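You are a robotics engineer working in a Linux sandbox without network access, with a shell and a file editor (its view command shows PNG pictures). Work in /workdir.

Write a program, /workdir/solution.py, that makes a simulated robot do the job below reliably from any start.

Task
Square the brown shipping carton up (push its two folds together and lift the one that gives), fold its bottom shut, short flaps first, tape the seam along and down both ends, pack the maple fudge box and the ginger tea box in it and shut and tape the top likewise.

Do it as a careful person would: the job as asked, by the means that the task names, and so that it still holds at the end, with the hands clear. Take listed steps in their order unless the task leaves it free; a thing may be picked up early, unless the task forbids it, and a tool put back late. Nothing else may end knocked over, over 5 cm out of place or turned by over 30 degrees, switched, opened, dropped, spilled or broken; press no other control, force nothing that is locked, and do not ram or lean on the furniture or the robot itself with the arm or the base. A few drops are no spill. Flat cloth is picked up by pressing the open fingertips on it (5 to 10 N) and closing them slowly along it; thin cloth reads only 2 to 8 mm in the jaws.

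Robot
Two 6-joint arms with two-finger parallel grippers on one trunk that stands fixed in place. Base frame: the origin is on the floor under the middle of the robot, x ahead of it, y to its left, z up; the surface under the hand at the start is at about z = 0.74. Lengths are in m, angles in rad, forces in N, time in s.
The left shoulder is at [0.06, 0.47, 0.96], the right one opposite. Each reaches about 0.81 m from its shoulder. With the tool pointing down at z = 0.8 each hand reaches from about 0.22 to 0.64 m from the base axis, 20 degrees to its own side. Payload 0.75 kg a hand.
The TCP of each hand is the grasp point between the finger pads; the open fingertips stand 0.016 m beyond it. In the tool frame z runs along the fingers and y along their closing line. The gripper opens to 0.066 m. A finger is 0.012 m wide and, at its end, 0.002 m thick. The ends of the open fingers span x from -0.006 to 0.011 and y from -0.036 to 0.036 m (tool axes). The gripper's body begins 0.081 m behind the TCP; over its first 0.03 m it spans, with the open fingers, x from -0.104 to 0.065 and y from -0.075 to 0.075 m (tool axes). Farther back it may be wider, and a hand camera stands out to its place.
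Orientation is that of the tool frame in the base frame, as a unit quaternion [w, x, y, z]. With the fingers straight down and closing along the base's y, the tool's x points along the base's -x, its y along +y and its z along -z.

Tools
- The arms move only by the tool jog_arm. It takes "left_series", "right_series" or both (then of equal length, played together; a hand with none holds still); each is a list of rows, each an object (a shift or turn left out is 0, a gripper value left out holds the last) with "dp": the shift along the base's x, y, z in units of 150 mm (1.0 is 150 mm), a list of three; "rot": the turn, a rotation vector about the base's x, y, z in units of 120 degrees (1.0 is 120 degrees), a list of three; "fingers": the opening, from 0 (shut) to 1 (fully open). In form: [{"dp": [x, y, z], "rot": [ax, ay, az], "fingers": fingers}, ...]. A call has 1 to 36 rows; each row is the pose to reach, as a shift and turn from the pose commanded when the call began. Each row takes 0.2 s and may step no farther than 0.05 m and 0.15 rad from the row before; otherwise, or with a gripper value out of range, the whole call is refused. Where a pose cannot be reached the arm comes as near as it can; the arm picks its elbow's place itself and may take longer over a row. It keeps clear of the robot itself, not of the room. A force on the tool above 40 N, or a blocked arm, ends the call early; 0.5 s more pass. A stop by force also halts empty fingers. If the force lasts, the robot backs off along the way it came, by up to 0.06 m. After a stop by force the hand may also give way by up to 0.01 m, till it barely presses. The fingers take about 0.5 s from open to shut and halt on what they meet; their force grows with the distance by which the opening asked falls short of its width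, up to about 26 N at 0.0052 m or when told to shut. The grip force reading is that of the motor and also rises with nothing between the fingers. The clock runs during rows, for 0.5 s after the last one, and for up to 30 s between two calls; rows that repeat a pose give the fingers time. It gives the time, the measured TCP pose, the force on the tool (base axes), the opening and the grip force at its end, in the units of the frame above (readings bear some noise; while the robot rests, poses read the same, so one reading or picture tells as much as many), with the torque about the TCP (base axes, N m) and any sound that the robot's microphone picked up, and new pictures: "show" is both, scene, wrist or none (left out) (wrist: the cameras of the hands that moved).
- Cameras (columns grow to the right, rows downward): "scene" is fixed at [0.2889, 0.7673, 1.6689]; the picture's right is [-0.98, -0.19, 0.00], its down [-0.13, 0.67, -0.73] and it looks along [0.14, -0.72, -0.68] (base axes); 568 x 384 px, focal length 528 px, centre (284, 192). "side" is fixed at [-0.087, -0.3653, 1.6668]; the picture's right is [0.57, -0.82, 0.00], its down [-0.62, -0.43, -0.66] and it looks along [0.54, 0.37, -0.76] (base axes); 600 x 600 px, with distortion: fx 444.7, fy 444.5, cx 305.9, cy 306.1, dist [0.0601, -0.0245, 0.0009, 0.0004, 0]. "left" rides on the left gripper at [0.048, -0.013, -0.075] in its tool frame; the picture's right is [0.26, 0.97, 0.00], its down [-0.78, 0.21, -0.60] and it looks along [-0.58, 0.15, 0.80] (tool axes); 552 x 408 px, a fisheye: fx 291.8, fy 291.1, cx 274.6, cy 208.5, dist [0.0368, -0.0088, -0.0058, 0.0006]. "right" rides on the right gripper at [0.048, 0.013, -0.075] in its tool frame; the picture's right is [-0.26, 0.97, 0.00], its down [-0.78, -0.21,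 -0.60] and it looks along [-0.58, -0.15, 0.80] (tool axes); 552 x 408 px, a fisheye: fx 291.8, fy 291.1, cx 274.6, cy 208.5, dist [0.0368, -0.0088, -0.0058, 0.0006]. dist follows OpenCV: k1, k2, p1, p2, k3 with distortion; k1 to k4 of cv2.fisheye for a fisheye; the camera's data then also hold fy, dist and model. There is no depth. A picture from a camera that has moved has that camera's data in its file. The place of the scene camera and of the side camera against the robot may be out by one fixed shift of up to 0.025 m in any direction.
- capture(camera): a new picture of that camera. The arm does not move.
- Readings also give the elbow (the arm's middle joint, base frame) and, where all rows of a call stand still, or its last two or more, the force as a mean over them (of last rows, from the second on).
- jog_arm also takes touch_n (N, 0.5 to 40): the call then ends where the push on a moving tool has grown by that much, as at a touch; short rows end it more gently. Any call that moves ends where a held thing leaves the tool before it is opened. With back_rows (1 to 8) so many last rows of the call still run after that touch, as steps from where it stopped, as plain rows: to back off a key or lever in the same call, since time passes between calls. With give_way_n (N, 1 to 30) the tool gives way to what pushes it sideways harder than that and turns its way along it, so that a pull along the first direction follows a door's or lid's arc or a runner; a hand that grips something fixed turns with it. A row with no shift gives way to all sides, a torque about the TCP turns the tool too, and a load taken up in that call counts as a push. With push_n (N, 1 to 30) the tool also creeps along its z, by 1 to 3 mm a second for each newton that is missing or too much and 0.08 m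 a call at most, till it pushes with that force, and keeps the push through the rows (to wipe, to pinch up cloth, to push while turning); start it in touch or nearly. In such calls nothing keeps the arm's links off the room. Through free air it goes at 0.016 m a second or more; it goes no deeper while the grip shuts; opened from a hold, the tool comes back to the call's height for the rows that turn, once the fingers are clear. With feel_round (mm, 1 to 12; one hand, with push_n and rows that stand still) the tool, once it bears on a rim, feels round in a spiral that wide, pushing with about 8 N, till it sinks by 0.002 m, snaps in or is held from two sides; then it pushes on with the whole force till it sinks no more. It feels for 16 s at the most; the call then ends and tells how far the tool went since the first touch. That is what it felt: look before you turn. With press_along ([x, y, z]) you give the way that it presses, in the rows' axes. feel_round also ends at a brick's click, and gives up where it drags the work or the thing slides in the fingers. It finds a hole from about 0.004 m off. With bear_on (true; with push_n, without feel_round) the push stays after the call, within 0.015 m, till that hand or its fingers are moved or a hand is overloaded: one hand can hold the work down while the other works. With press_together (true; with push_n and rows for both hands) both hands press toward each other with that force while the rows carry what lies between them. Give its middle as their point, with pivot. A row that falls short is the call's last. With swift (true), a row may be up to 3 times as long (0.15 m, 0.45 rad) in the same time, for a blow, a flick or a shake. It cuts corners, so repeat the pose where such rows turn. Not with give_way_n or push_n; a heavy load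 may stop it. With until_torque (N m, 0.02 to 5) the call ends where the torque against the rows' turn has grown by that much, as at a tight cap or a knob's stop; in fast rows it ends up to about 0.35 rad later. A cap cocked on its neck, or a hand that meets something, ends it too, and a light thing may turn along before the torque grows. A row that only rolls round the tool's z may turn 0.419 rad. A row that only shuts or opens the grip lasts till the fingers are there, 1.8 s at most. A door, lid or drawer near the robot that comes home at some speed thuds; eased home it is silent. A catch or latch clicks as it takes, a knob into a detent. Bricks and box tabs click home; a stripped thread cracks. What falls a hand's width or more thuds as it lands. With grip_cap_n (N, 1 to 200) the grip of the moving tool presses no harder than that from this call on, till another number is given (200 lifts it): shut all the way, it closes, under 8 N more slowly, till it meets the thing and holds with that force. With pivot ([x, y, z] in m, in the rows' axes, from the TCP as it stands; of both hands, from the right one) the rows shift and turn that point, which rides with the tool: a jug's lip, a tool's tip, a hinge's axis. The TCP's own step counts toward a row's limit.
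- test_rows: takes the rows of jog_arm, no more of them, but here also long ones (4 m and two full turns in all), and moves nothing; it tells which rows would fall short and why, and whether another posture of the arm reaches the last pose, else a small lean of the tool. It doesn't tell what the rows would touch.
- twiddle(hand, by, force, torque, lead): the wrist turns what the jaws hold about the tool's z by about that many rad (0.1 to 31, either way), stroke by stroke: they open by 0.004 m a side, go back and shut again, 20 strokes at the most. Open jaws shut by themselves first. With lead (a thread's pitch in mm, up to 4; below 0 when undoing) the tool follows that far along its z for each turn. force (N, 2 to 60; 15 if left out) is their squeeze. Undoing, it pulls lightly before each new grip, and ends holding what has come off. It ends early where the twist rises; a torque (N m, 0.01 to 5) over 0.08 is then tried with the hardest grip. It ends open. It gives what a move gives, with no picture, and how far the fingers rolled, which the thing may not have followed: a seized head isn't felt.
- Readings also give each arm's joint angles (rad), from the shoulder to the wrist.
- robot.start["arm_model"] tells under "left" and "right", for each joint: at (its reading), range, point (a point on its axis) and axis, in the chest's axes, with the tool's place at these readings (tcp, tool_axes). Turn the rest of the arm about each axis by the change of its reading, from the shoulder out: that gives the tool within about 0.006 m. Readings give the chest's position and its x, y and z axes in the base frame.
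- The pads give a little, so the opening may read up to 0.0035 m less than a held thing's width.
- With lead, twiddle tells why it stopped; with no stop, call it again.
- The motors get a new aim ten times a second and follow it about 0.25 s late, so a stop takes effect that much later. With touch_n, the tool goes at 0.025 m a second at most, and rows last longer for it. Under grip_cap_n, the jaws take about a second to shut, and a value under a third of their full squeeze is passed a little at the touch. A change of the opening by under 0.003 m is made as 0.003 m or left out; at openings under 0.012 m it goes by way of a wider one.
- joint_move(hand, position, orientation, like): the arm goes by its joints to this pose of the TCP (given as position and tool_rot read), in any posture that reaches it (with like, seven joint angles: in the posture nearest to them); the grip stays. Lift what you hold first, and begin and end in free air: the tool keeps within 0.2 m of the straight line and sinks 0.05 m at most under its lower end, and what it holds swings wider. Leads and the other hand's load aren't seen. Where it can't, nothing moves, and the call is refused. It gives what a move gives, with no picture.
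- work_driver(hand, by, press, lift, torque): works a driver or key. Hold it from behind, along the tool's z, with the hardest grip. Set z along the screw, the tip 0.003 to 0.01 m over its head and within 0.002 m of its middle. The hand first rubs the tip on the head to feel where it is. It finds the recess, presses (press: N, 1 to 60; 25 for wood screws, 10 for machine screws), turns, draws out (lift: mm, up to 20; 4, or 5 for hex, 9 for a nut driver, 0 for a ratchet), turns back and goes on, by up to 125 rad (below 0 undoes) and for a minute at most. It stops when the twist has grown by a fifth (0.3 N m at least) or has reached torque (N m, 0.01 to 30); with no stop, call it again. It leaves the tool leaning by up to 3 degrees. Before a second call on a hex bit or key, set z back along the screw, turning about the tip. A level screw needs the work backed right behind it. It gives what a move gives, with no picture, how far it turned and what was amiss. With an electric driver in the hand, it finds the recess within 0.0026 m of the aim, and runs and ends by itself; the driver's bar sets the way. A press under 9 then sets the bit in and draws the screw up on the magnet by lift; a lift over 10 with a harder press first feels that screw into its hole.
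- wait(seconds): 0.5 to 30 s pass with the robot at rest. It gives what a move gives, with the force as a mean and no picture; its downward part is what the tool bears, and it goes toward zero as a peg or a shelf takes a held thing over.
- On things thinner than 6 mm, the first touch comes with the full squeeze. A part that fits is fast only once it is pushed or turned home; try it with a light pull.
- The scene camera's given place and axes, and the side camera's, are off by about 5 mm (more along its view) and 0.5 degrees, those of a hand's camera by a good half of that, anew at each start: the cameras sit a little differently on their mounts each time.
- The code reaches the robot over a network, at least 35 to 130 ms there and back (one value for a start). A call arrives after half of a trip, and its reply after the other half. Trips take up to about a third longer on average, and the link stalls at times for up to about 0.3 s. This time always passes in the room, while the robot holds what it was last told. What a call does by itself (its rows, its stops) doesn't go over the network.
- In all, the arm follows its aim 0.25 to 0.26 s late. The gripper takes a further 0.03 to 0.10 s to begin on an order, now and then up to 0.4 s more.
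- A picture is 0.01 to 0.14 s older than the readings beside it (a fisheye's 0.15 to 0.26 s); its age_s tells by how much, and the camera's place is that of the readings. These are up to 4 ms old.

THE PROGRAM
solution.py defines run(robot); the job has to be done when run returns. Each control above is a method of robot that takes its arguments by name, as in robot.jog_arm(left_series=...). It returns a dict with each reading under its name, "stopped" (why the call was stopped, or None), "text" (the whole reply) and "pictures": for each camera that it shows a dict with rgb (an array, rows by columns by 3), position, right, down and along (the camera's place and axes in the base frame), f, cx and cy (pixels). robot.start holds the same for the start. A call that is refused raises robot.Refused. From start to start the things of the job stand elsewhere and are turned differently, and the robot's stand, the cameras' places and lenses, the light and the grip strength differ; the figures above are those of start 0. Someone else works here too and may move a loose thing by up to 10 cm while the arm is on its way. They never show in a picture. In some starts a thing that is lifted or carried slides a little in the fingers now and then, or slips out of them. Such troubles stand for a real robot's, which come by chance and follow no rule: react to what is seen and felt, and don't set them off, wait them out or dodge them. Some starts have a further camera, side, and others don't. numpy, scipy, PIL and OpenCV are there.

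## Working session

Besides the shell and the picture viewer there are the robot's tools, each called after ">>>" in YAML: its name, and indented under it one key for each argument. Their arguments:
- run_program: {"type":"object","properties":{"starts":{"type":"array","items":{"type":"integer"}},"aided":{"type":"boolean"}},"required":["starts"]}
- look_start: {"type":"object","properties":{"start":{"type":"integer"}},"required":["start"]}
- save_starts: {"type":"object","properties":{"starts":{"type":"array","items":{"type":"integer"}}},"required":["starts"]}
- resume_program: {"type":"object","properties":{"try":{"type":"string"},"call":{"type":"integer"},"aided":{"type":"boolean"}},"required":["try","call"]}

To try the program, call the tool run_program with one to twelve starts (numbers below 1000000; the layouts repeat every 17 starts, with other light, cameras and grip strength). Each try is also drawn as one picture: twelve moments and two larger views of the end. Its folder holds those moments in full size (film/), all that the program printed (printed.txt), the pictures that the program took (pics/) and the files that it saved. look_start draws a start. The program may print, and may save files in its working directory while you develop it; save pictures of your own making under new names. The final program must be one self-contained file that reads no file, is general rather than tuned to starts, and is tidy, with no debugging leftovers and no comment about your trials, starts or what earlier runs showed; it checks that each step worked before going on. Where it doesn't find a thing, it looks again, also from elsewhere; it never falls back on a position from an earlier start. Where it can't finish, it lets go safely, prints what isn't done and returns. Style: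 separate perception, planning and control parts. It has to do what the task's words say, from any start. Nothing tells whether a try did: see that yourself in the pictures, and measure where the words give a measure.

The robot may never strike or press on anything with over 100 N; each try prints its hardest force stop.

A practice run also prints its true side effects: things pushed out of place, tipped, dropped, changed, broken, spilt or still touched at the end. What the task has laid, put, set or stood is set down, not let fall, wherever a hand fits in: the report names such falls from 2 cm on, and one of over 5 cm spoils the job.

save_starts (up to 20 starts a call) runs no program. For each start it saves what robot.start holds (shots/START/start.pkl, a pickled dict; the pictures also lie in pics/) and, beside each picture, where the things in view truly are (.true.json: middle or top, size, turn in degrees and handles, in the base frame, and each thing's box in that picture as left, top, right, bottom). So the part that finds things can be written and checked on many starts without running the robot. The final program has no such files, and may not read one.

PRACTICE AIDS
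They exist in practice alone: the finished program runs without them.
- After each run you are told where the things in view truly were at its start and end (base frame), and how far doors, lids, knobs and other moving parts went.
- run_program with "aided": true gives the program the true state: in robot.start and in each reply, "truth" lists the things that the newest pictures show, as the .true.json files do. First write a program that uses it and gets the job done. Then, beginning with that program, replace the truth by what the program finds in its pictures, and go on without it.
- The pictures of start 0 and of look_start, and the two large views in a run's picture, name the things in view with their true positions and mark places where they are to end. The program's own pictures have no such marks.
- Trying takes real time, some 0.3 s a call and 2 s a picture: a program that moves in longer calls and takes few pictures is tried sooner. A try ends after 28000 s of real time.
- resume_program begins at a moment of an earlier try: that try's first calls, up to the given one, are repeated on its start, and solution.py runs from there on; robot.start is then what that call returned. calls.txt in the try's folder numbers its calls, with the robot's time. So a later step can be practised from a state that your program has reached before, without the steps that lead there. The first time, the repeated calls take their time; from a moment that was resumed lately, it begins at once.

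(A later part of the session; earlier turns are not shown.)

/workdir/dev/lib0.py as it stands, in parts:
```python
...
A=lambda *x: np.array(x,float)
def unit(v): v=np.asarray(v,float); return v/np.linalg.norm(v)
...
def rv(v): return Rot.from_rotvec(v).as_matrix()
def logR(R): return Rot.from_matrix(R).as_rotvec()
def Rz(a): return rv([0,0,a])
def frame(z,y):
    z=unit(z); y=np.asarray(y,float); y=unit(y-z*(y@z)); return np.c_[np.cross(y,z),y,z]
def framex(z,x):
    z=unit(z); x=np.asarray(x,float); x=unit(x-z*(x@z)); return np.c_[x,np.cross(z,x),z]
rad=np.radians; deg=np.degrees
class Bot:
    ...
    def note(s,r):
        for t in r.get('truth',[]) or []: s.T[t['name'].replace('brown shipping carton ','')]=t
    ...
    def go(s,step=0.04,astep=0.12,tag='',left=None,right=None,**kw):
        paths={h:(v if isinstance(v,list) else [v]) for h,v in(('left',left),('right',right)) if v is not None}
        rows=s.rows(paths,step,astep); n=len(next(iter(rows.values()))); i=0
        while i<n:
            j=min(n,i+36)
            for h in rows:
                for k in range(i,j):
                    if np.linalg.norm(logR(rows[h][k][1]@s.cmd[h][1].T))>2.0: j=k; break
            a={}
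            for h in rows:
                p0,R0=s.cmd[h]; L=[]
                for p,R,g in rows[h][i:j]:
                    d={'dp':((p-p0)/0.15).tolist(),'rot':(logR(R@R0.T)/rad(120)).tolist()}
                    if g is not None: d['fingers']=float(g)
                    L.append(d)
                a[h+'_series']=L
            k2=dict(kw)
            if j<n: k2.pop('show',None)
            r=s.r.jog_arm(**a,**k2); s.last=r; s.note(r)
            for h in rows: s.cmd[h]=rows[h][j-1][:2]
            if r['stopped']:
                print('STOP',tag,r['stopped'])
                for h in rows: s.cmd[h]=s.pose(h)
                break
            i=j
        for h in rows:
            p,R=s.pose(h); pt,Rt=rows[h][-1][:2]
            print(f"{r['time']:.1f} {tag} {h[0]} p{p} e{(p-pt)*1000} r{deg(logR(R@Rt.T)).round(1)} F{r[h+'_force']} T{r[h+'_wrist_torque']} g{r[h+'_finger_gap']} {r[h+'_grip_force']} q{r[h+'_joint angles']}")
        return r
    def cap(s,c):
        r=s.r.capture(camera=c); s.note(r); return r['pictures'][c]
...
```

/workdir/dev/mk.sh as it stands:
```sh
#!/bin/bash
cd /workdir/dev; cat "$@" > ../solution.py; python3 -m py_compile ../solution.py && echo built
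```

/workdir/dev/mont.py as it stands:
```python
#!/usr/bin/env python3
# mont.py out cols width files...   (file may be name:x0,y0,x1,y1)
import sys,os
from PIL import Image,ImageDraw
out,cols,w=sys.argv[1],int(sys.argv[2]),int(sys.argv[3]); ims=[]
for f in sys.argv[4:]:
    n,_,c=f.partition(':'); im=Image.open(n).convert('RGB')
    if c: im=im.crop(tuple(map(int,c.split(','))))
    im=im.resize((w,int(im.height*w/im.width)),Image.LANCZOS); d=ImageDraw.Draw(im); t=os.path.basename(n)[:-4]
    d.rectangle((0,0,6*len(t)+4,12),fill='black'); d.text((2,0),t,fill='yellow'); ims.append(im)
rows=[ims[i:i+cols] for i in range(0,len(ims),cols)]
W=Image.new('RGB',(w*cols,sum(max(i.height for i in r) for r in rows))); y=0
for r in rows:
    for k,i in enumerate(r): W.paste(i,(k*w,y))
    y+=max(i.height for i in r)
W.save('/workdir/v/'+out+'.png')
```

View /workdir/v/a.png

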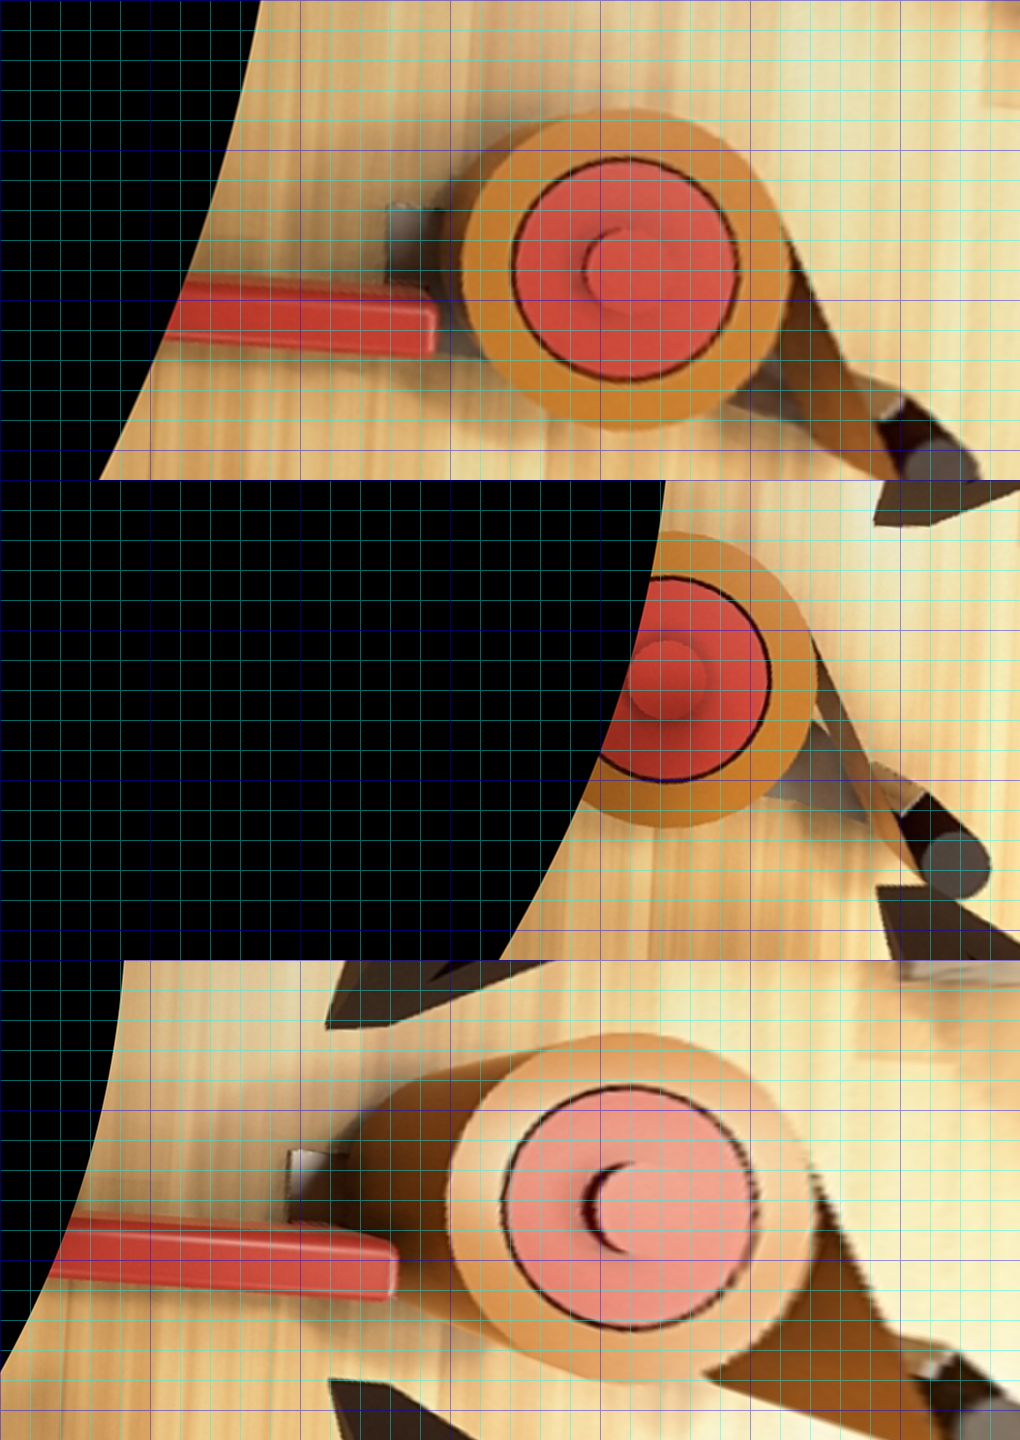

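```bash
cd /workdir/dev && cat >> lib0.py <<'E'
_log=open('log.txt','w')
def print(*a):
    _log.write(' '.join(str(x) for x in a)+'\n'); _log.flush()
E
cat > e2.py <<'E'
def run(robot):
    b=Bot(robot)
    g=b.T['red tape gun']; c=A(*g['centre']); y=rad(g['yaw']); u=A(np.cos(y),np.sin(y),0); v=A(-u[1],u[0],0); Z=A(0,0,1)
    def G(): print('   gun',{k:v for k,v in b.T['red tape gun'].items() if k not in('name','box')},[k for k in b.T if 'tape' in k])
    R=frame(-Z,v); p=c-0.055*u-0.017*v; p[2]=0.762
    b.go(right=(p+0.1*Z,R,0.7),left=(A(0.35,0.4,1.05),frame(-Z,[0,1,0])))
    b.go(right=(p,R),step=0.02)
    b.go(right=[(p,R,0)]*2,show='both'); G()
    b.go(right=(p+0.15*Z,R),step=0.015,show='both'); G(); b.cap('side')
    r=robot.wait(seconds=2); print(r['text']); b.note(r); G()
    R2=framex([1,0,0],[0,0,1]); p2=A(0.48,-0.45,1.0)
    b.go(right=(p2,R2),step=0.02,astep=0.08,show='both'); G(); b.cap('side')
    r=b.go(right=(p2-0.1*Z,R2),step=0.005,touch_n=5,show='both'); G(); print(r['text'])
    p3=b.cmd['right'][0]
    for i in range(1,6):
        b.go(right=(p3+A(0,0.03*i,0),b.cmd['right'][1]),step=0.006,show='both'); G()
    b.cap('side')
    for i in range(1,4):
        r=b.go(right=(p3+A(0,0.15,0.025*i),b.cmd['right'][1]),step=0.006,show='both'); G(); print([ (k,r[k]) for k in r if 'sound' in k or 'hear' in k])
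    b.cap('side')
    for i in range(1,4):
        r=b.go(right=(p3+A(0,0.15+0.03*i,0.075),b.cmd['right'][1]),step=0.006,show='both'); G()
    b.cap('side'); print(r['text'])
E
./mk.sh lib0.py e2.py
```

```text
built
```

>>> run_program:
  starts: [14]
  aided: true

```text
start 14: the program ran to its end; ended at 38 s after 24 calls; force stops 0; side effects: parcel gun is still touched; picture: runs/003_start14/film.png
truly, at the start (base frame, m): brown shipping carton middle [0.47, -0.025, 0.742], turned -90.0 degrees; maple fudge box middle [0.441, 0.257, 0.78], turned 108.0 degrees; brown shipping carton inside top [0.425, -0.025, 0.818], turned -90.0 degrees; ginger tea box middle [0.552, 0.293, 0.779], turned 108.0 degrees; brown shipping carton back bottom flap middle [0.381, -0.175, 0.751], turned to 0.0 degrees (shut 90.0, open 0.0); brown shipping carton front bottom flap middle [0.381, -0.025, 0.742], turned to 0.0 degrees (shut 90.0, open 0.0); brown shipping carton left bottom flap middle [0.385, 0.01, 0.748], turned to 0.0 degrees (shut 90.0, open 0.0); brown shipping carton back wall middle [0.47, -0.175, 0.751], turned to 178.0 degrees (shut 90.0, open 0.0); brown shipping carton left wall middle [0.47, 0.01, 0.748], turned to 2.0 degrees (shut 90.0, open 0.0); brown shipping carton back top flap middle [0.559, -0.175, 0.751], turned to 0.0 degrees (shut 90.0, open 0.0); brown shipping carton front top flap middle [0.559, -0.025, 0.742], turned to 0.0 degrees (shut 90.0, open 0.0); brown shipping carton left top flap middle [0.555, 0.01, 0.748], turned to 0.0 degrees (shut 90.0, open 0.0); treat tray middle [0.5, 0.276, 0.745], turned 108.0 degrees; red tape gun middle [0.51, -0.419, 0.769], turned 0.0 degrees
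truly, at the end (base frame, m): brown shipping carton middle [0.47, -0.025, 0.742], turned -90.0 degrees; maple fudge box middle [0.441, 0.257, 0.78], turned 108.0 degrees; brown shipping carton inside top [0.425, -0.025, 0.818], turned -90.0 degrees; ginger tea box middle [0.552, 0.293, 0.779], turned 108.0 degrees; red tape gun middle [0.513, -0.436, 0.937], turned 7.0 degrees; brown shipping carton back wall middle [0.47, -0.175, 0.751], turned to 178.0 degrees (shut 90.0, open 0.0); brown shipping carton back top flap middle [0.559, -0.175, 0.751], turned to 0.0 degrees (shut 90.0, open 0.0); brown shipping carton back bottom flap middle [0.381, -0.175, 0.751], turned to 0.0 degrees (shut 90.0, open 0.0); treat tray middle [0.5, 0.276, 0.745], turned 108.0 degrees
truly, parts that move: brown shipping carton back bottom flap turns from 90 (shut) to 0 (open) degrees: 0 at the start, 0 to 0 on the way, 0 at the end; brown shipping carton front bottom flap turns from 90 (shut) to 0 (open) degrees: 0 at the start, 0 to 0 on the way, 0 at the end; brown shipping carton left bottom flap turns from 90 (shut) to 0 (open) degrees: 0 at the start, 0 to 0 on the way, 0 at the end; brown shipping carton back wall turns from 90 (shut) to 0 (open) degrees: 178 at the start, 178 to 178 on the way, 178 at the end; brown shipping carton left wall turns from 90 (shut) to 0 (open) degrees: 2 at the start, 2 to 2 on the way, 2 at the end; brown shipping carton back top flap turns from 90 (shut) to 0 (open) degrees: 0 at the start, 0 to 0 on the way, 0 at the end; brown shipping carton front top flap turns from 90 (shut) to 0 (open) degrees: 0 at the start, 0 to 0 on the way, 0 at the end; brown shipping carton left top flap turns from 90 (shut) to 0 (open) degrees: 0 at the start, 0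 to 0 on the way, 0 at the end
```

```bash
cd /workdir/runs; d=$(ls -d */ | tail -1); echo $d; ls $d $d/pics/*.png | xargs -n1 basename | tr '\n' ' '; cut -c1-260 $d/log.txt | grep -v '^left\|^chest'
```

```text
003_start14/
000_left.png 000_right.png 000_scene.png 000_side.png 003_right.png 003_scene.png 004_right.png 004_scene.png 005_side.png 009_right.png 009_scene.png 010_side.png 011_right.png 011_scene.png 012_right.png 012_scene.png 013_right.png 013_scene.png 014_right.png 014_scene.png 015_right.png 015_scene.png 016_right.png 016_scene.png 017_side.png 018_right.png 018_scene.png 019_right.png 019_scene.png 020_right.png 020_scene.png 021_side.png 022_right.png 022_scene.png 023_right.png 023_scene.png 024_right.png 024_scene.png 025_side.png : calls.txt film film.png log.txt pics printed.txt solution.py 2.8  l p[0.3528 0.3981 1.051 ] e[ 2.8 -1.9  1. ] r[-0.2  0.5 -0.3] F[3.4, -2.0, -0.2] T[0.0, -0.11, 0.0] g0.066 0.0 q[0.237, -0.185, 0.0, 1.806, 0.005, 1.527, 0.23]
2.8  r p[ 0.449  -0.4358  0.8656] e[-6.   0.2  3.6] r[0.6 0.3 0. ] F[-2.6, -0.2, -0.4] T[-0.06, 0.1, 0.01] g0.046 0.1 q[0.082, 0.286, 0.0, 1.871, 0.012, 0.991, 0.075]
4.5  r p[ 0.4536 -0.4357  0.7702] e[-1.4  0.3  8.2] r[ 0.8 -0.3 -0.2] F[1.2, -0.4, 0.9] T[-0.03, 0.05, 0.04] g0.046 0.0 q[0.08, 0.497, 0.0, 1.923, 0.019, 0.714, 0.068]
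5.7  r p[ 0.4536 -0.4356  0.77  ] e[-1.4  0.4  8. ] r[ 0.8 -0.3 -0.2] F[1.1, 0.0, 3.1] T[-0.19, 0.03, 0.01] g0.0223 23.7 q[0.08, 0.499, 0.0, 1.923, 0.019, 0.712, 0.068]
   gun {'centre': [0.51, -0.418, 0.769], 'size': [0.307, 0.125, 0.058], 'yaw': -1.0, 'tilt': 0, 'foot_top_z': [0.74, 0.798], 'handles': [[0.416, -0.434, 0.769]]} ['red tape gun']
8.6  r p[ 0.4486 -0.4355  0.9021] e[-6.4  0.5 -9.9] r[ 0.6  2.5 -0.2] F[0.6, -0.5, -5.6] T[-0.05, 0.07, 0.0] g0.0219 24.2 q[0.082, 0.246, 0.0, 1.791, 0.014, 1.148, 0.079]
   gun {'centre': [0.497, -0.419, 0.86], 'size': [0.307, 0.125, 0.058], 'yaw': -3.0, 'tilt': 42, 'foot_top_z': [0.735, 0.984], 'handles': [[0.427, -0.433, 0.921]]} ['red tape gun']
time: 11.3
right_position: [0.449, -0.4354, 0.9032]
right_tool_rot: [-0.022, 0.002, 1.0, 0.005]
right_force: [0.8, -0.1, -6.3]
right_mean force: [0.69, -0.08, -5.85]
right_wrist_torque: [-0.1, 0.22, 0.01]
right_finger_gap: 0.0216
right_grip_force: 24.5
right_joint angles: [0.082, 0.244, 0.0, 1.789, 0.014, 1.15, 0.079]
right_elbow: [0.1901, -0.4591, 1.237]
   gun {'centre': [0.498, -0.419, 0.861], 'size': [0.307, 0.125, 0.058], 'yaw': -3.0, 'tilt': 42, 'foot_top_z': [0.736, 0.985], 'handles': [[0.427, -0.433, 0.923]]} ['red tape gun']
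20.4  r p[ 0.4792 -0.4503  0.988 ] e[ -0.8  -0.3 -12. ] r[-5.   3.2  4.9] F[2.1, -1.0, -5.9] T[0.08, 0.22, 0.03] g0.0216 24.4 q[0.012, 0.03, 0.0, 2.58, 3.056, 0.983, -0.042]
   gun {'centre': [0.513, -0.469, 0.932], 'size': [0.307, 0.125, 0.058], 'yaw': 3.0, 'tilt': 126, 'foot_top_z': [0.789, 1.075], 'handles': [[0.456, -0.454, 1.007]]} ['red tape gun']
STOP  stopped in row 16 (right hand): the force on the tool changed by as much as was asked; the commanded pose now lies on the row's line, as far along as the tool got
24.4  r p[ 0.4772 -0.4504  0.929 ] e[-2.8 -0.4 29. ] r[-4.3  1.8  4.8] F[0.0, -0.3, -0.7] T[0.27, -0.59, -0.01] g0.0216 23.8 q[0.014, 0.311, 0.0, 2.595, 3.068, 1.304, -0.058]
   gun {'centre': [0.513, -0.468, 0.873], 'size': [0.307, 0.125, 0.058], 'yaw': 3.0, 'tilt': 128, 'foot_top_z': [0.734, 1.013], 'handles': [[0.454, -0.454, 0.947]]} ['red tape gun']
time: 24.4
right_position: [0.4772, -0.4504, 0.929]
right_tool_rot: [-0.003, 0.717, 0.056, 0.695]
right_force: [0.0, -0.3, -0.7]
right_wrist_torque: [0.27, -0.59, -0.01]
right_finger_gap: 0.0216
right_grip_force: 23.8
right_joint angles: [0.014, 0.311, 0.0, 2.595, 3.068, 1.304, -0.058]
right_elbow: [0.2089, -0.4681, 1.2271]
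right joints allow a turn about the tool's z of: [3.142, -2.967]
stopped in row 16 (right hand): the force on the tool changed by as much as was asked; the commanded pose now lies on the row's line, as far along as the tool got
25.4  r p[ 0.4773 -0.4494  0.929 ] e[  0.1 -29.    0. ] r[-0.2 -0.1  0.3] F[-1.4, -1.2, -0.4] T[0.16, -0.21, -0.06] g0.0216 24.1 q[0.016, 0.311, 0.0, 2.595, 3.067, 1.304, -0.058]
   gun {'centre': [0.513, -0.467, 0.874], 'size': [0.307, 0.125, 0.058], 'yaw': 3.0, 'tilt': 128, 'foot_top_z': [0.734, 1.013], 'handles': [[0.454, -0.453, 0.947]]} ['red tape gun']
26.5  r p[ 0.4775 -0.4458  0.9291] e[  0.3 -55.4   0.1] r[-0.1 -0.1  0.8] F[-1.3, -0.7, -1.8] T[0.14, -0.19, -0.01] g0.0216 23.9 q[0.021, 0.311, 0.0, 2.594, 3.063, 1.304, -0.059]
   gun {'centre': [0.513, -0.463, 0.874], 'size': [0.307, 0.125, 0.058], 'yaw': 4.0, 'tilt': 128, 'foot_top_z': [0.734, 1.014], 'handles': [[0.454, -0.45, 0.947]]} ['red tape gun']
27.5  r p[ 0.4775 -0.442   0.9294] e[  0.3 -81.6   0.4] r[-0.2 -0.   1.4] F[0.1, -0.6, -1.2] T[0.18, -0.18, -0.02] g0.0216 23.8 q[0.03, 0.311, 0.0, 2.594, 3.061, 1.302, -0.059]
   gun {'centre': [0.513, -0.459, 0.874], 'size': [0.307, 0.125, 0.058], 'yaw': 4.0, 'tilt': 128, 'foot_top_z': [0.734, 1.014], 'handles': [[0.454, -0.446, 0.947]]} ['red tape gun']
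28.6  r p[ 0.4778 -0.4385  0.9293] e[   0.6 -108.1    0.3] r[-0.3 -0.   1.8] F[-1.9, -0.3, -0.2] T[0.24, -0.35, -0.1] g0.0216 23.9 q[0.042, 0.311, 0.0, 2.592, 3.068, 1.299, -0.061]
   gun {'centre': [0.514, -0.455, 0.874], 'size': [0.307, 0.125, 0.058], 'yaw': 5.0, 'tilt': 128, 'foot_top_z': [0.734, 1.014], 'handles': [[0.455, -0.443, 0.947]]} ['red tape gun']
29.6  r p[ 0.4782 -0.436   0.9294] e[   1.  -135.6    0.4] r[-0.4 -0.1  1.9] F[-1.5, -1.2, -0.9] T[0.17, -0.31, -0.02] g0.0216 24.5 q[0.049, 0.311, 0.0, 2.59, 3.07, 1.299, -0.063]
   gun {'centre': [0.514, -0.453, 0.874], 'size': [0.307, 0.125, 0.058], 'yaw': 5.0, 'tilt': 128, 'foot_top_z': [0.734, 1.014], 'handles': [[0.455, -0.44, 0.947]]} ['red tape gun']
31.4  r p[ 0.4789 -0.4341  0.9434] e[   1.7 -133.7  -10.6] r[-0.8  1.5  2.5] F[2.3, 0.6, -7.7] T[0.06, 0.14, -0.04] g0.0216 23.6 q[0.051, 0.222, 0.0, 2.59, 3.061, 1.182, -0.059]
   gun {'centre': [0.513, -0.451, 0.887], 'size': [0.307, 0.125, 0.058], 'yaw': 5.0, 'tilt': 126, 'foot_top_z': [0.744, 1.03], 'handles': [[0.456, -0.439, 0.962]]} ['red tape gun']
[]
33.1  r p[ 0.4779 -0.4343  0.9661] e[   0.7 -133.9  -12.9] r[-0.7  1.8  2.4] F[1.4, 0.0, -6.5] T[0.07, 0.16, -0.03] g0.0216 24.1 q[0.051, 0.113, 0.0, 2.59, 3.061, 1.066, -0.051]
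   gun {'centre': [0.512, -0.451, 0.91], 'size': [0.307, 0.125, 0.058], 'yaw': 5.0, 'tilt': 126, 'foot_top_z': [0.767, 1.053], 'handles': [[0.456, -0.439, 0.985]]} ['red tape gun']
[]
34.7  r p[ 0.4771 -0.4347  0.9904] e[  -0.1 -134.3  -13.6] r[-0.7  2.2  2.2] F[0.3, 0.9, -8.4] T[0.08, 0.18, -0.04] g0.0216 24.6 q[0.052, 0.005, 0.0, 2.58, 3.056, 0.944, -0.038]
   gun {'centre': [0.511, -0.452, 0.934], 'size': [0.307, 0.125, 0.058], 'yaw': 5.0, 'tilt': 125, 'foot_top_z': [0.791, 1.077], 'handles': [[0.455, -0.439, 1.01]]} ['red tape gun']
[]
35.9  r p[ 0.4781 -0.4284  0.9932] e[   0.9 -158.   -10.8] r[-0.5  1.6  2.7] F[-0.4, 0.1, -4.7] T[0.08, 0.32, -0.03] g0.0216 24.0 q[0.07, 0.005, 0.0, 2.574, 3.067, 0.946, -0.04]
   gun {'centre': [0.512, -0.444, 0.937], 'size': [0.307, 0.125, 0.058], 'yaw': 6.0, 'tilt': 126, 'foot_top_z': [0.794, 1.079], 'handles': [[0.456, -0.433, 1.012]]} ['red tape gun']
37.0  r p[ 0.4781 -0.4246  0.9939] e[   0.9 -184.2  -10.1] r[-0.7  1.6  3.4] F[-0.7, -0.6, -6.5] T[0.05, 0.16, 0.03] g0.0216 23.4 q[0.08, 0.005, 0.0, 2.573, 3.068, 0.946, -0.045]
   gun {'centre': [0.513, -0.44, 0.937], 'size': [0.307, 0.125, 0.058], 'yaw': 6.0, 'tilt': 126, 'foot_top_z': [0.795, 1.08], 'handles': [[0.456, -0.429, 1.013]]} ['red tape gun']
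38.0  r p[ 0.4783 -0.4204  0.9935] e[   1.1 -210.   -10.5] r[-0.4  1.9  3.8] F[-0.3, -0.5, -6.8] T[0.08, 0.15, 0.02] g0.0216 23.7 q[0.091, 0.005, 0.0, 2.569, 3.07, 0.937, -0.04]
   gun {'centre': [0.513, -0.436, 0.937], 'size': [0.307, 0.125, 0.058], 'yaw': 7.0, 'tilt': 126, 'foot_top_z': [0.794, 1.079], 'handles': [[0.456, -0.425, 1.012]]} ['red tape gun']
time: 38.0
right_position: [0.4783, -0.4204, 0.9935]
right_tool_rot: [-0.024, 0.726, 0.082, 0.682]
right_force: [-0.3, -0.5, -6.8]
right_wrist_torque: [0.08, 0.15, 0.02]
right_finger_gap: 0.0216
right_grip_force: 23.7
right_joint angles: [0.091, 0.005, 0.0, 2.569, 3.07, 0.937, -0.04]
right_elbow: [0.1209, -0.4649, 1.26]
right hand out of reach, approached as far as the arm can: row 2 (row 2: joint 4 at its end (1 is at the shoulder); short by 0.008 m and 0.017 rad)
right joints allow a turn about the tool's z of: [2.967, -2.967]
```

```bash
cd /workdir/runs/003_start14/pics; ../../../dev/mont.py a 3 500 004_scene.png 004_right.png 011_scene.png 016_right.png 020_scene.png 024_right.png
```

```text
(no output)
```

View /workdir/v/a.png

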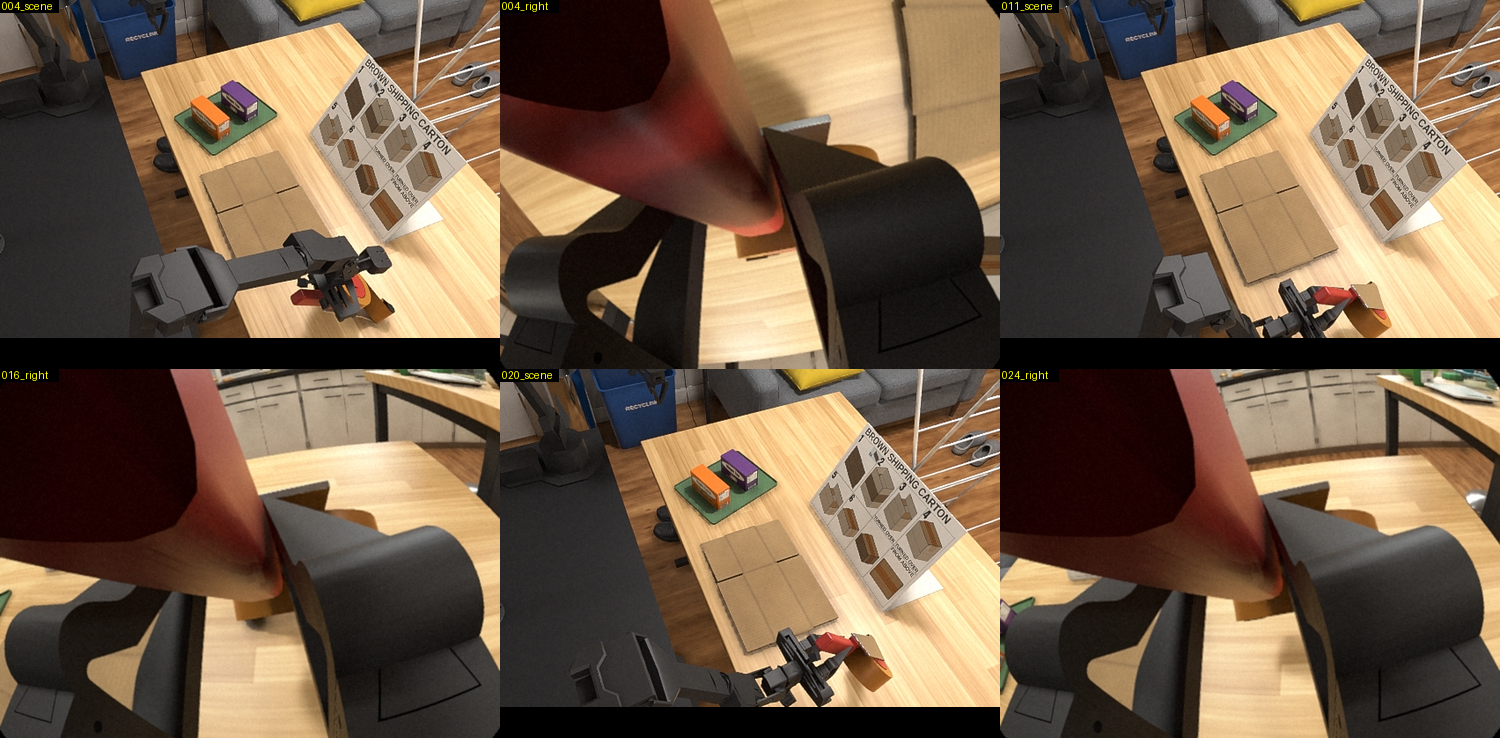

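View /workdir/runs/003_start14/film.png

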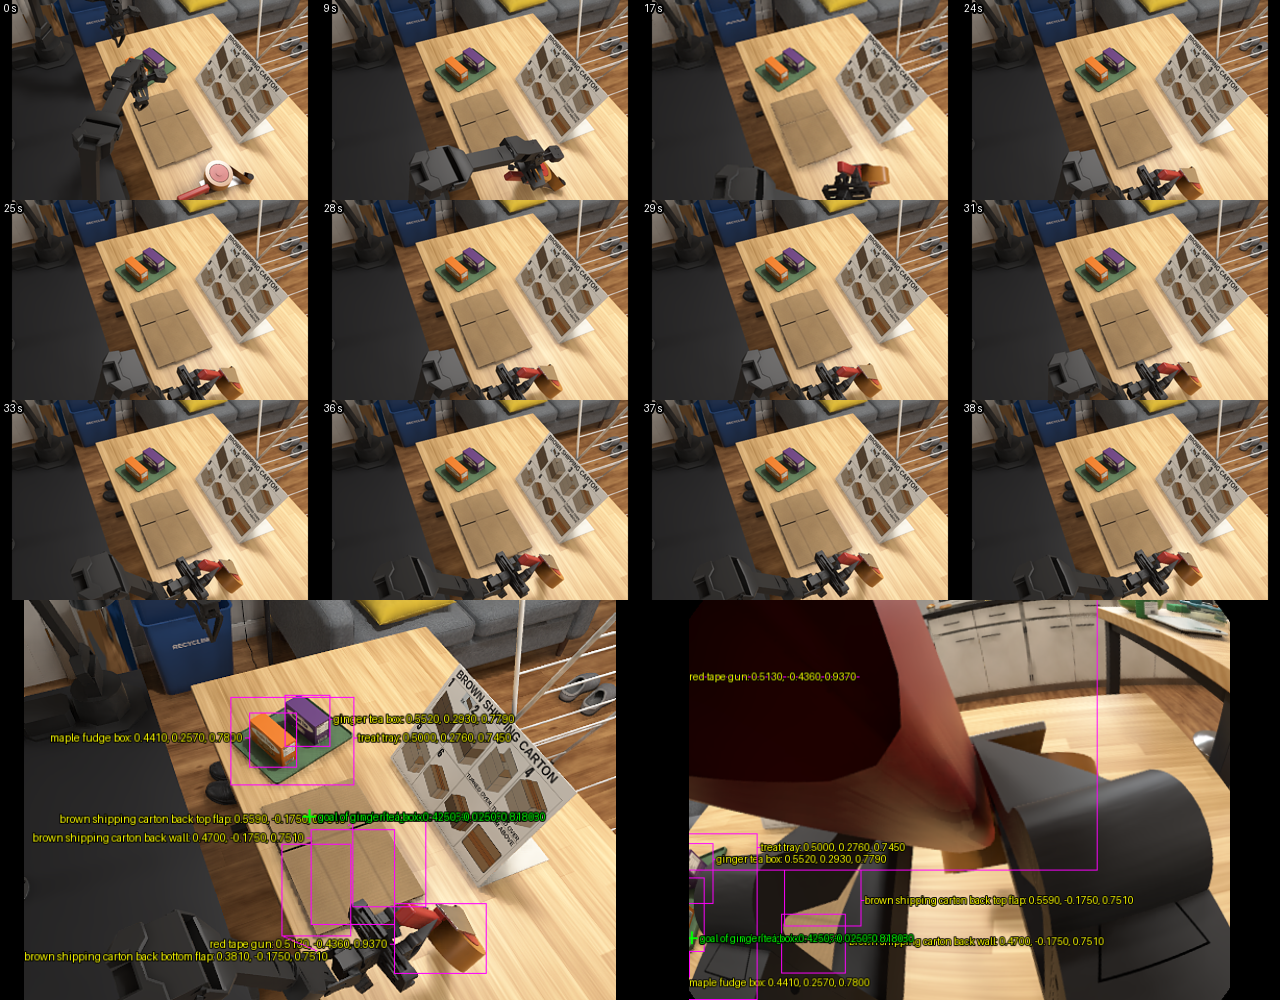

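```bash
cd /workdir/dev && cat >> lib0.py <<'E'
def Ry(a): return rv([0,a,0])
SH={'left':A(0.06,0.47,0.96),'right':A(0.06,-0.47,0.96)}
def ik(h,p,R):
    s=1 if h=='right' else -1; w=p-0.1997*R[:,2]-SH[h]; a=np.arctan2(w[1],w[0]); r=np.hypot(w[0],w[1]); d=np.linalg.norm(w); L1=np.hypot(.06,.3); L2=.3
    d2=min(d,L1+L2-1e-4); e=np.arccos((d2*d2-L1*L1-L2*L2)/(2*L1*L2)); up=np.arctan2(r,w[2])-np.arctan2(L2*np.sin(e),L1+L2*np.cos(e)); o=np.arctan2(.06,.3)
    M=(Rz(a)@Ry(up+e)).T@R
    return A(s*a,up-o,0,e+o,s*np.arctan2(M[1,2],M[0,2]),np.arccos(np.clip(M[2,2],-1,1)),s*np.arctan2(M[2,1],-M[2,0])),d
Z=A(0,0,1)
def lookpose(h,t,ray,d,up=None):
    """tool pose whose camera sees t along ray at distance d, image upside-down-level"""
    s=1 if h=='right' else -1; camp=A(0.048,0.013*s,-0.075); c=unit([-0.40,-0.11*s,0.91])
    Ft=framex(c,[-1,-0.26*s,0]); ray=unit(ray); Fw=framex(ray,Z if up is None else up); R=Fw@Ft.T
    return A(*t)-ray*d-R@camp,R
E
cat > e3.py <<'E'
def run(robot):
    b=Bot(robot)
    g=b.T['red tape gun']; c=A(*g['centre']); y=rad(g['yaw']); u=A(np.cos(y),np.sin(y),0); v=A(-u[1],u[0],0)
    def G(): print('   gun',{k:v for k,v in b.T['red tape gun'].items() if k not in('name','box','size')},[k for k in b.T if 'tape' in k],[l for l in b.last['text'].split('\n') if not l.startswith(('left_','right_','chest','time','right joints','left joints'))])
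    R=frame(-Z+0.6*u,v); p=c-0.098*u-0.017*v; p[2]=0.765
    b.go(right=(p+0.1*Z,R,0.7),left=lookpose('left',[0.40,-0.3,0.8],[0.35,-1,-0.35],0.4))
    b.go(right=(p,R),step=0.02)
    b.go(right=[(p,R,0)]*2,show='scene'); G()
    nose=c+0.14*u-0.017*v; nose[2]=0.765
    for a in (20,40,60,80):
        b.go(right=(nose+0.245*(-u*np.cos(rad(a))+Z*np.sin(rad(a))),R),step=0.015); G()
    R=frame(-Z,v); p=nose+0.31*Z
    b.go(right=(p,R),step=0.015,show='both'); G()
    p=A(0.36,-0.35,1.03)
    b.go(right=(p,R),step=0.015,show='both'); G(); b.cap('left')
    r=b.go(right=(p-0.08*Z,R),step=0.005,touch_n=5,show='scene'); G(); b.cap('left')
    p3=b.cmd['right'][0]; R=b.cmd['right'][1]
    for i in range(1,4):
        b.go(right=(p3+A(0,0.04*i,0),R),step=0.006,show='scene'); G()
    b.cap('left')
    for i in range(1,4):
        r=b.go(right=(p3+A(0,0.12,0.02*i),R),step=0.006,show='scene'); G(); b.cap('left')
    for i in range(1,3):
        r=b.go(right=(p3+A(0,0.12+0.04*i,0.06),R),step=0.006,show='scene'); G()
    b.cap('left')
E
./mk.sh lib0.py e3.py; cat > last.sh <<'E'
#!/bin/bash
cd /workdir/runs; d=$(ls -d */ | tail -1); ln -sfn /workdir/runs/$d /workdir/L; echo $d $(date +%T); ls $d/pics/*.png | xargs -n1 basename | sed 's/.png//' | tr '\n' ' '; echo; cut -c1-${1:-220} $d/log.txt
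E
chmod +x last.sh
```

```text
built
```

>>> run_program:
  starts: [3]
  aided: true

```text
start 3: the program ran to its end; ended at 37 s after 25 calls; force stops 0; side effects: none; picture: runs/004_start3/film.png
truly, at the start (base frame, m): brown shipping carton middle [0.32, -0.175, 0.742], turned -90.0 degrees; maple fudge box middle [0.318, 0.099, 0.78], turned 122.0 degrees; brown shipping carton inside top [0.275, -0.175, 0.818], turned -90.0 degrees; ginger tea box middle [0.418, 0.161, 0.779], turned 122.0 degrees; treat tray middle [0.371, 0.132, 0.745], turned 122.0 degrees; brown shipping carton back top flap middle [0.409, -0.325, 0.751], turned to 0.0 degrees (shut 90.0, open 0.0); brown shipping carton back wall middle [0.32, -0.325, 0.751], turned to 178.0 degrees (shut 90.0, open 0.0); brown shipping carton front top flap middle [0.409, -0.175, 0.742], turned to 0.0 degrees (shut 90.0, open 0.0); brown shipping carton left top flap middle [0.405, -0.14, 0.748], turned to 0.0 degrees (shut 90.0, open 0.0); brown shipping carton left wall middle [0.32, -0.14, 0.748], turned to 2.0 degrees (shut 90.0, open 0.0); brown shipping carton right top flap middle [0.405, -0.36, 0.744], turned to -0.0 degrees (shut 90.0, open 0.0); brown shipping carton back bottom flap middle [0.231, -0.325, 0.751], turned to 0.0 degrees (shut 90.0, open 0.0); brown shipping carton front bottom flap middle [0.231, -0.175, 0.742], turned to 0.0 degrees (shut 90.0, open 0.0); brown shipping carton left bottom flap middle [0.235, -0.14, 0.748], turned to 0.0 degrees (shut 90.0, open 0.0); carton leaflet middle [0.66, -0.25, 0.873], turned -90.0 degrees; red tape gun middle [0.36, -0.57, 0.769], turned 0.0 degrees
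truly, at the end (base frame, m): brown shipping carton middle [0.32, -0.175, 0.742], turned -90.0 degrees; maple fudge box middle [0.318, 0.099, 0.78], turned 122.0 degrees; brown shipping carton inside top [0.275, -0.175, 0.818], turned -90.0 degrees; ginger tea box middle [0.418, 0.161, 0.779], turned 122.0 degrees; brown shipping carton left wall middle [0.32, -0.14, 0.748], turned to 2.0 degrees (shut 90.0, open 0.0); brown shipping carton left bottom flap middle [0.235, -0.14, 0.748], turned to 0.0 degrees (shut 90.0, open 0.0); brown shipping carton left top flap middle [0.405, -0.14, 0.748], turned to 0.0 degrees (shut 90.0, open 0.0); treat tray middle [0.371, 0.132, 0.745], turned 122.0 degrees; brown shipping carton front bottom flap middle [0.231, -0.175, 0.742], turned to 0.0 degrees (shut 90.0, open 0.0); brown shipping carton front top flap middle [0.409, -0.175, 0.742], turned to 0.0 degrees (shut 90.0, open 0.0); brown shipping carton back wall middle [0.32, -0.325, 0.751], turned to 178.0 degrees (shut 90.0, open 0.0); brown shipping carton back top flap middle [0.409, -0.325, 0.751], turned to 0.0 degrees (shut 90.0, open 0.0); brown shipping carton back bottom flap middle [0.231, -0.325, 0.751], turned to 0.0 degrees (shut 90.0, open 0.0); brown shipping carton right top flap middle [0.405, -0.36, 0.744], turned to -0.0 degrees (shut 90.0, open 0.0); carton leaflet middle [0.66, -0.25, 0.873], turned -90.0 degrees
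truly, parts that move: brown shipping carton back top flap turns from 90 (shut) to 0 (open) degrees: 0 at the start, 0 to 0 on the way, 0 at the end; brown shipping carton back wall turns from 90 (shut) to 0 (open) degrees: 178 at the start, 178 to 178 on the way, 178 at the end; brown shipping carton front top flap turns from 90 (shut) to 0 (open) degrees: 0 at the start, 0 to 0 on the way, 0 at the end; brown shipping carton left top flap turns from 90 (shut) to 0 (open) degrees: 0 at the start, 0 to 0 on the way, 0 at the end; brown shipping carton left wall turns from 90 (shut) to 0 (open) degrees: 2 at the start, 2 to 2 on the way, 2 at the end; brown shipping carton right top flap turns from 90 (shut) to 0 (open) degrees: -0 at the start, -0 to -0 on the way, -0 at the end; brown shipping carton back bottom flap turns from 90 (shut) to 0 (open) degrees: 0 at the start, 0 to 0 on the way, 0 at the end; brown shipping carton front bottom flap turns from 90 (shut) to 0 (open) degrees: 0 at the start, 0 to 0 on the way, 0 at the end
```

```bash
/workdir/dev/last.sh | sed 's/ q\[.*//'
```

```text
004_start3/ 10:35:19
000_left 000_right 000_scene 000_side 003_scene 009_right 009_scene 010_right 010_scene 011_left 012_scene 013_left 014_scene 015_scene 016_scene 017_left 018_scene 019_left 020_scene 021_left 022_scene 023_left 024_scene 025_scene 026_left 
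3.4  l p[ 0.3026 -0.0267  0.916 ] e[-1.2943 -1.3623  4.98  ] r[ 0.1  0.5 -1.6] F[0.1, -0.5, 0.2] T[0.0, 0.0, -0.05] g0.066 0.0
3.4  r p[ 0.2623 -0.5893  0.8717] e[ 0.3 -2.3  6.7] r[-0.1 -0.6  0.7] F[0.6, 0.1, 1.1] T[-0.04, 0.01, 0.04] g0.046 0.2
4.8  r p[ 0.2623 -0.5864  0.806 ] e[ 0.3  0.6 41. ] r[ 0.2 -1.1  0.6] F[0.6, -1.1, 0.0] T[-0.02, 0.0, 0.08] g0.046 0.0
5.9  r p[ 0.2614 -0.5854  0.8051] e[-0.6  1.6 40.1] r[ 0.5 -0.7  0.5] F[0.1, 0.2, 1.4] T[0.01, -0.09, 0.02] g0.0 26.1
   gun {'centre': [0.36, -0.57, 0.769], 'yaw': 0.0, 'tilt': 0, 'foot_top_z': [0.74, 0.798], 'handles': [[0.266, -0.587, 0.769]]} ['red tape gun'] []
7.7  r p[ 0.2656 -0.583   0.8797] e[-4.1753  4.     30.9051] r[1.3 0.1 0. ] F[0.0, -0.4, -2.0] T[-0.03, -0.02, -0.07] g0.0 25.3
   gun {'centre': [0.36, -0.57, 0.769], 'yaw': 0.0, 'tilt': 0, 'foot_top_z': [0.74, 0.798], 'handles': [[0.266, -0.587, 0.769]]} ['red tape gun'] []
9.4  r p[ 0.3085 -0.5842  0.9518] e[-3.8191  2.8    29.317 ] r[1.5 0.5 0.1] F[0.6, -0.3, -1.7] T[-0.05, -0.03, -0.02] g0.0 25.4
   gun {'centre': [0.36, -0.57, 0.769], 'yaw': 0.0, 'tilt': 0, 'foot_top_z': [0.74, 0.798], 'handles': [[0.266, -0.587, 0.769]]} ['red tape gun'] []
11.2  r p[ 0.3731 -0.5854  1.0079] e[-4.4     1.6    30.7238] r[0.9 0.1 0.1] F[-1.8, 1.3, -0.6] T[-0.02, -0.1, -0.02] g0.0 25.7
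   gun {'centre': [0.36, -0.57, 0.769], 'yaw': 0.0, 'tilt': 0, 'foot_top_z': [0.74, 0.798], 'handles': [[0.266, -0.587, 0.769]]} ['red tape gun'] []
13.0  r p[ 0.4537 -0.587   1.0361] e[-3.7562  0.     29.8221] r[0.9 0.1 0.2] F[-2.2, 2.0, -1.6] T[-0.03, -0.07, -0.02] g0.0 25.6
   gun {'centre': [0.36, -0.57, 0.769], 'yaw': 0.0, 'tilt': 0, 'foot_top_z': [0.74, 0.798], 'handles': [[0.266, -0.587, 0.769]]} ['red tape gun'] []
14.7  r p[ 0.4999 -0.587   1.107 ] e[-0.1  0.  32. ] r[ 0.8  0.1 -0.1] F[-4.6, 0.5, -2.8] T[0.01, -0.07, 0.02] g0.0 25.4
   gun {'centre': [0.36, -0.57, 0.769], 'yaw': 0.0, 'tilt': 0, 'foot_top_z': [0.74, 0.798], 'handles': [[0.266, -0.587, 0.769]]} ['red tape gun'] []
19.1  r p[ 0.3613 -0.35    1.0625] e[ 1.3  0.  32.5] r[-0.1  0.7 -0. ] F[3.4, 0.7, 0.7] T[-0.03, 0.06, 0.03] g0.0 25.7
   gun {'centre': [0.36, -0.57, 0.769], 'yaw': 0.0, 'tilt': 0, 'foot_top_z': [0.74, 0.798], 'handles': [[0.266, -0.587, 0.769]]} ['red tape gun'] []
23.0  r p[ 0.3591 -0.3495  0.9889] e[-0.9  0.5 38.9] r[ 0.5 -0.5 -0.1] F[0.0, 0.1, 1.2] T[0.0, 0.1, -0.02] g0.0 26.5
   gun {'centre': [0.36, -0.57, 0.769], 'yaw': 0.0, 'tilt': 0, 'foot_top_z': [0.74, 0.798], 'handles': [[0.266, -0.587, 0.769]]} ['red tape gun'] []
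25.0  r p[ 0.3573 -0.3125  0.9839] e[-2.7 -2.5 33.9] r[ 0.1 -0.   0. ] F[-1.6, -0.7, -0.9] T[0.06, -0.1, 0.01] g0.0 26.4
   gun {'centre': [0.36, -0.57, 0.769], 'yaw': 0.0, 'tilt': 0, 'foot_top_z': [0.74, 0.798], 'handles': [[0.266, -0.587, 0.769]]} ['red tape gun'] []
27.0  r p[ 0.3576 -0.2718  0.9849] e[-2.4 -1.8 34.9] r[0.  0.1 0. ] F[-2.6, -1.3, -1.3] T[0.07, -0.05, -0.01] g0.0 25.8
   gun {'centre': [0.36, -0.57, 0.769], 'yaw': 0.0, 'tilt': 0, 'foot_top_z': [0.74, 0.798], 'handles': [[0.266, -0.587, 0.769]]} ['red tape gun'] []
29.0  r p[ 0.3567 -0.2326  0.9823] e[-3.3 -2.6 32.3] r[-0.1  0.1 -0. ] F[-2.9, -2.3, -0.7] T[0.04, -0.05, 0.01] g0.0 25.2
   gun {'centre': [0.36, -0.57, 0.769], 'yaw': 0.0, 'tilt': 0, 'foot_top_z': [0.74, 0.798], 'handles': [[0.266, -0.587, 0.769]]} ['red tape gun'] []
30.4  r p[ 0.3582 -0.2314  0.9989] e[-1.8 -1.4 28.9] r[-0.5  0.3  0.1] F[-1.1, -1.2, -2.1] T[0.06, -0.12, -0.02] g0.0 25.6
   gun {'centre': [0.36, -0.57, 0.769], 'yaw': 0.0, 'tilt': 0, 'foot_top_z': [0.74, 0.798], 'handles': [[0.266, -0.587, 0.769]]} ['red tape gun'] []
31.8  r p[ 0.3588 -0.2307  1.0161] e[-1.2 -0.7 26.1] r[-0.7  0.8  0.1] F[0.1, 0.0, -2.4] T[0.01, -0.1, 0.0] g0.0 25.4
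   gun {'centre': [0.36, -0.57, 0.769], 'yaw': 0.0, 'tilt': 0, 'foot_top_z': [0.74, 0.798], 'handles': [[0.266, -0.587, 0.769]]} ['red tape gun'] []
33.3  r p[ 0.3598 -0.2301  1.0355] e[-0.2 -0.1 25.5] r[-0.7  0.8  0.1] F[0.3, 0.3, -0.5] T[0.04, -0.05, 0.02] g0.0 25.7
   gun {'centre': [0.36, -0.57, 0.769], 'yaw': 0.0, 'tilt': 0, 'foot_top_z': [0.74, 0.798], 'handles': [[0.266, -0.587, 0.769]]} ['red tape gun'] []
35.3  r p[ 0.3591 -0.1923  1.0419] e[-0.9 -2.3 31.9] r[ 0.  -0.1  0. ] F[-3.1, -1.9, -1.6] T[0.05, -0.07, 0.01] g0.0 25.9
   gun {'centre': [0.36, -0.57, 0.769], 'yaw': 0.0, 'tilt': 0, 'foot_top_z': [0.74, 0.798], 'handles': [[0.266, -0.587, 0.769]]} ['red tape gun'] []
37.3  r p[ 0.3596 -0.152   1.0429] e[-0.4 -2.  32.9] r[0. 0. 0.] F[-2.1, -2.3, -2.0] T[0.07, -0.06, 0.02] g0.0 26.0
   gun {'centre': [0.36, -0.57, 0.769], 'yaw': 0.0, 'tilt': 0, 'foot_top_z': [0.74, 0.798], 'handles': [[0.266, -0.587, 0.769]]} ['red tape gun'] []
```

```bash
cd /workdir/dev && python3 - <<'E'
s=open('lib0.py').read()
s=s.replace("""            if r['stopped']:
                print('STOP',tag,r['stopped'])
""","""            ex=[l for l in r['text'].split('\\n') if not l.startswith(('left_','right_','chest','time','right joints','left joints'))]
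            if ex: print('  !',tag,' | '.join(ex)[:260])
            if r['stopped'] or 'out of reach' in r['text']:
""")
a=s.index('            print(f"{r[\'time\']:.1f}'); e=s.index('\n',a)
s=s[:a]+"""            print(f"{r['time']:.0f} {tag} {h[0]} p{mm(p)} e{mm(p-pt)} r{ii(deg(logR(R@Rt.T)))} F{ii(r[h+'_force'])} T{ii(100*A(*r[h+'_wrist_torque']))} g{r[h+'_finger_gap']*1000:.1f}")"""+s[e:]
s+="""
def ii(v): return '('+','.join(str(int(round(x))) for x in v)+')'
def mm(v): return ii(1000*np.asarray(v))
"""
open('lib0.py','w').write(s)
s=open('e3.py').read()
a=s.index('    def G()'); e=s.index('\n',a)
s=s[:a]+"    def G(): g=b.T['red tape gun']; print('   gun',mm(g['centre']),g['yaw'],g['tilt'],g['foot_top_z'][0],[k for k in b.T if 'tape' in k and 'gun' not in k] or '')"+s[e:]
s=s.replace('-Z+0.6*u','-Z').replace("for a in (20,40,60,80):\n        b.go(right=(nose+0.245*(-u*np.cos(rad(a))+Z*np.sin(rad(a))),R),step=0.015); G()","b.go(right=[(nose+0.245*(-u*np.cos(rad(a))+Z*np.sin(rad(a))),R) for a in (20,40,60,80,90)],step=0.015); G()")
open('e3.py','w').write(s)
E
./mk.sh lib0.py e3.py
```

```text
built
```

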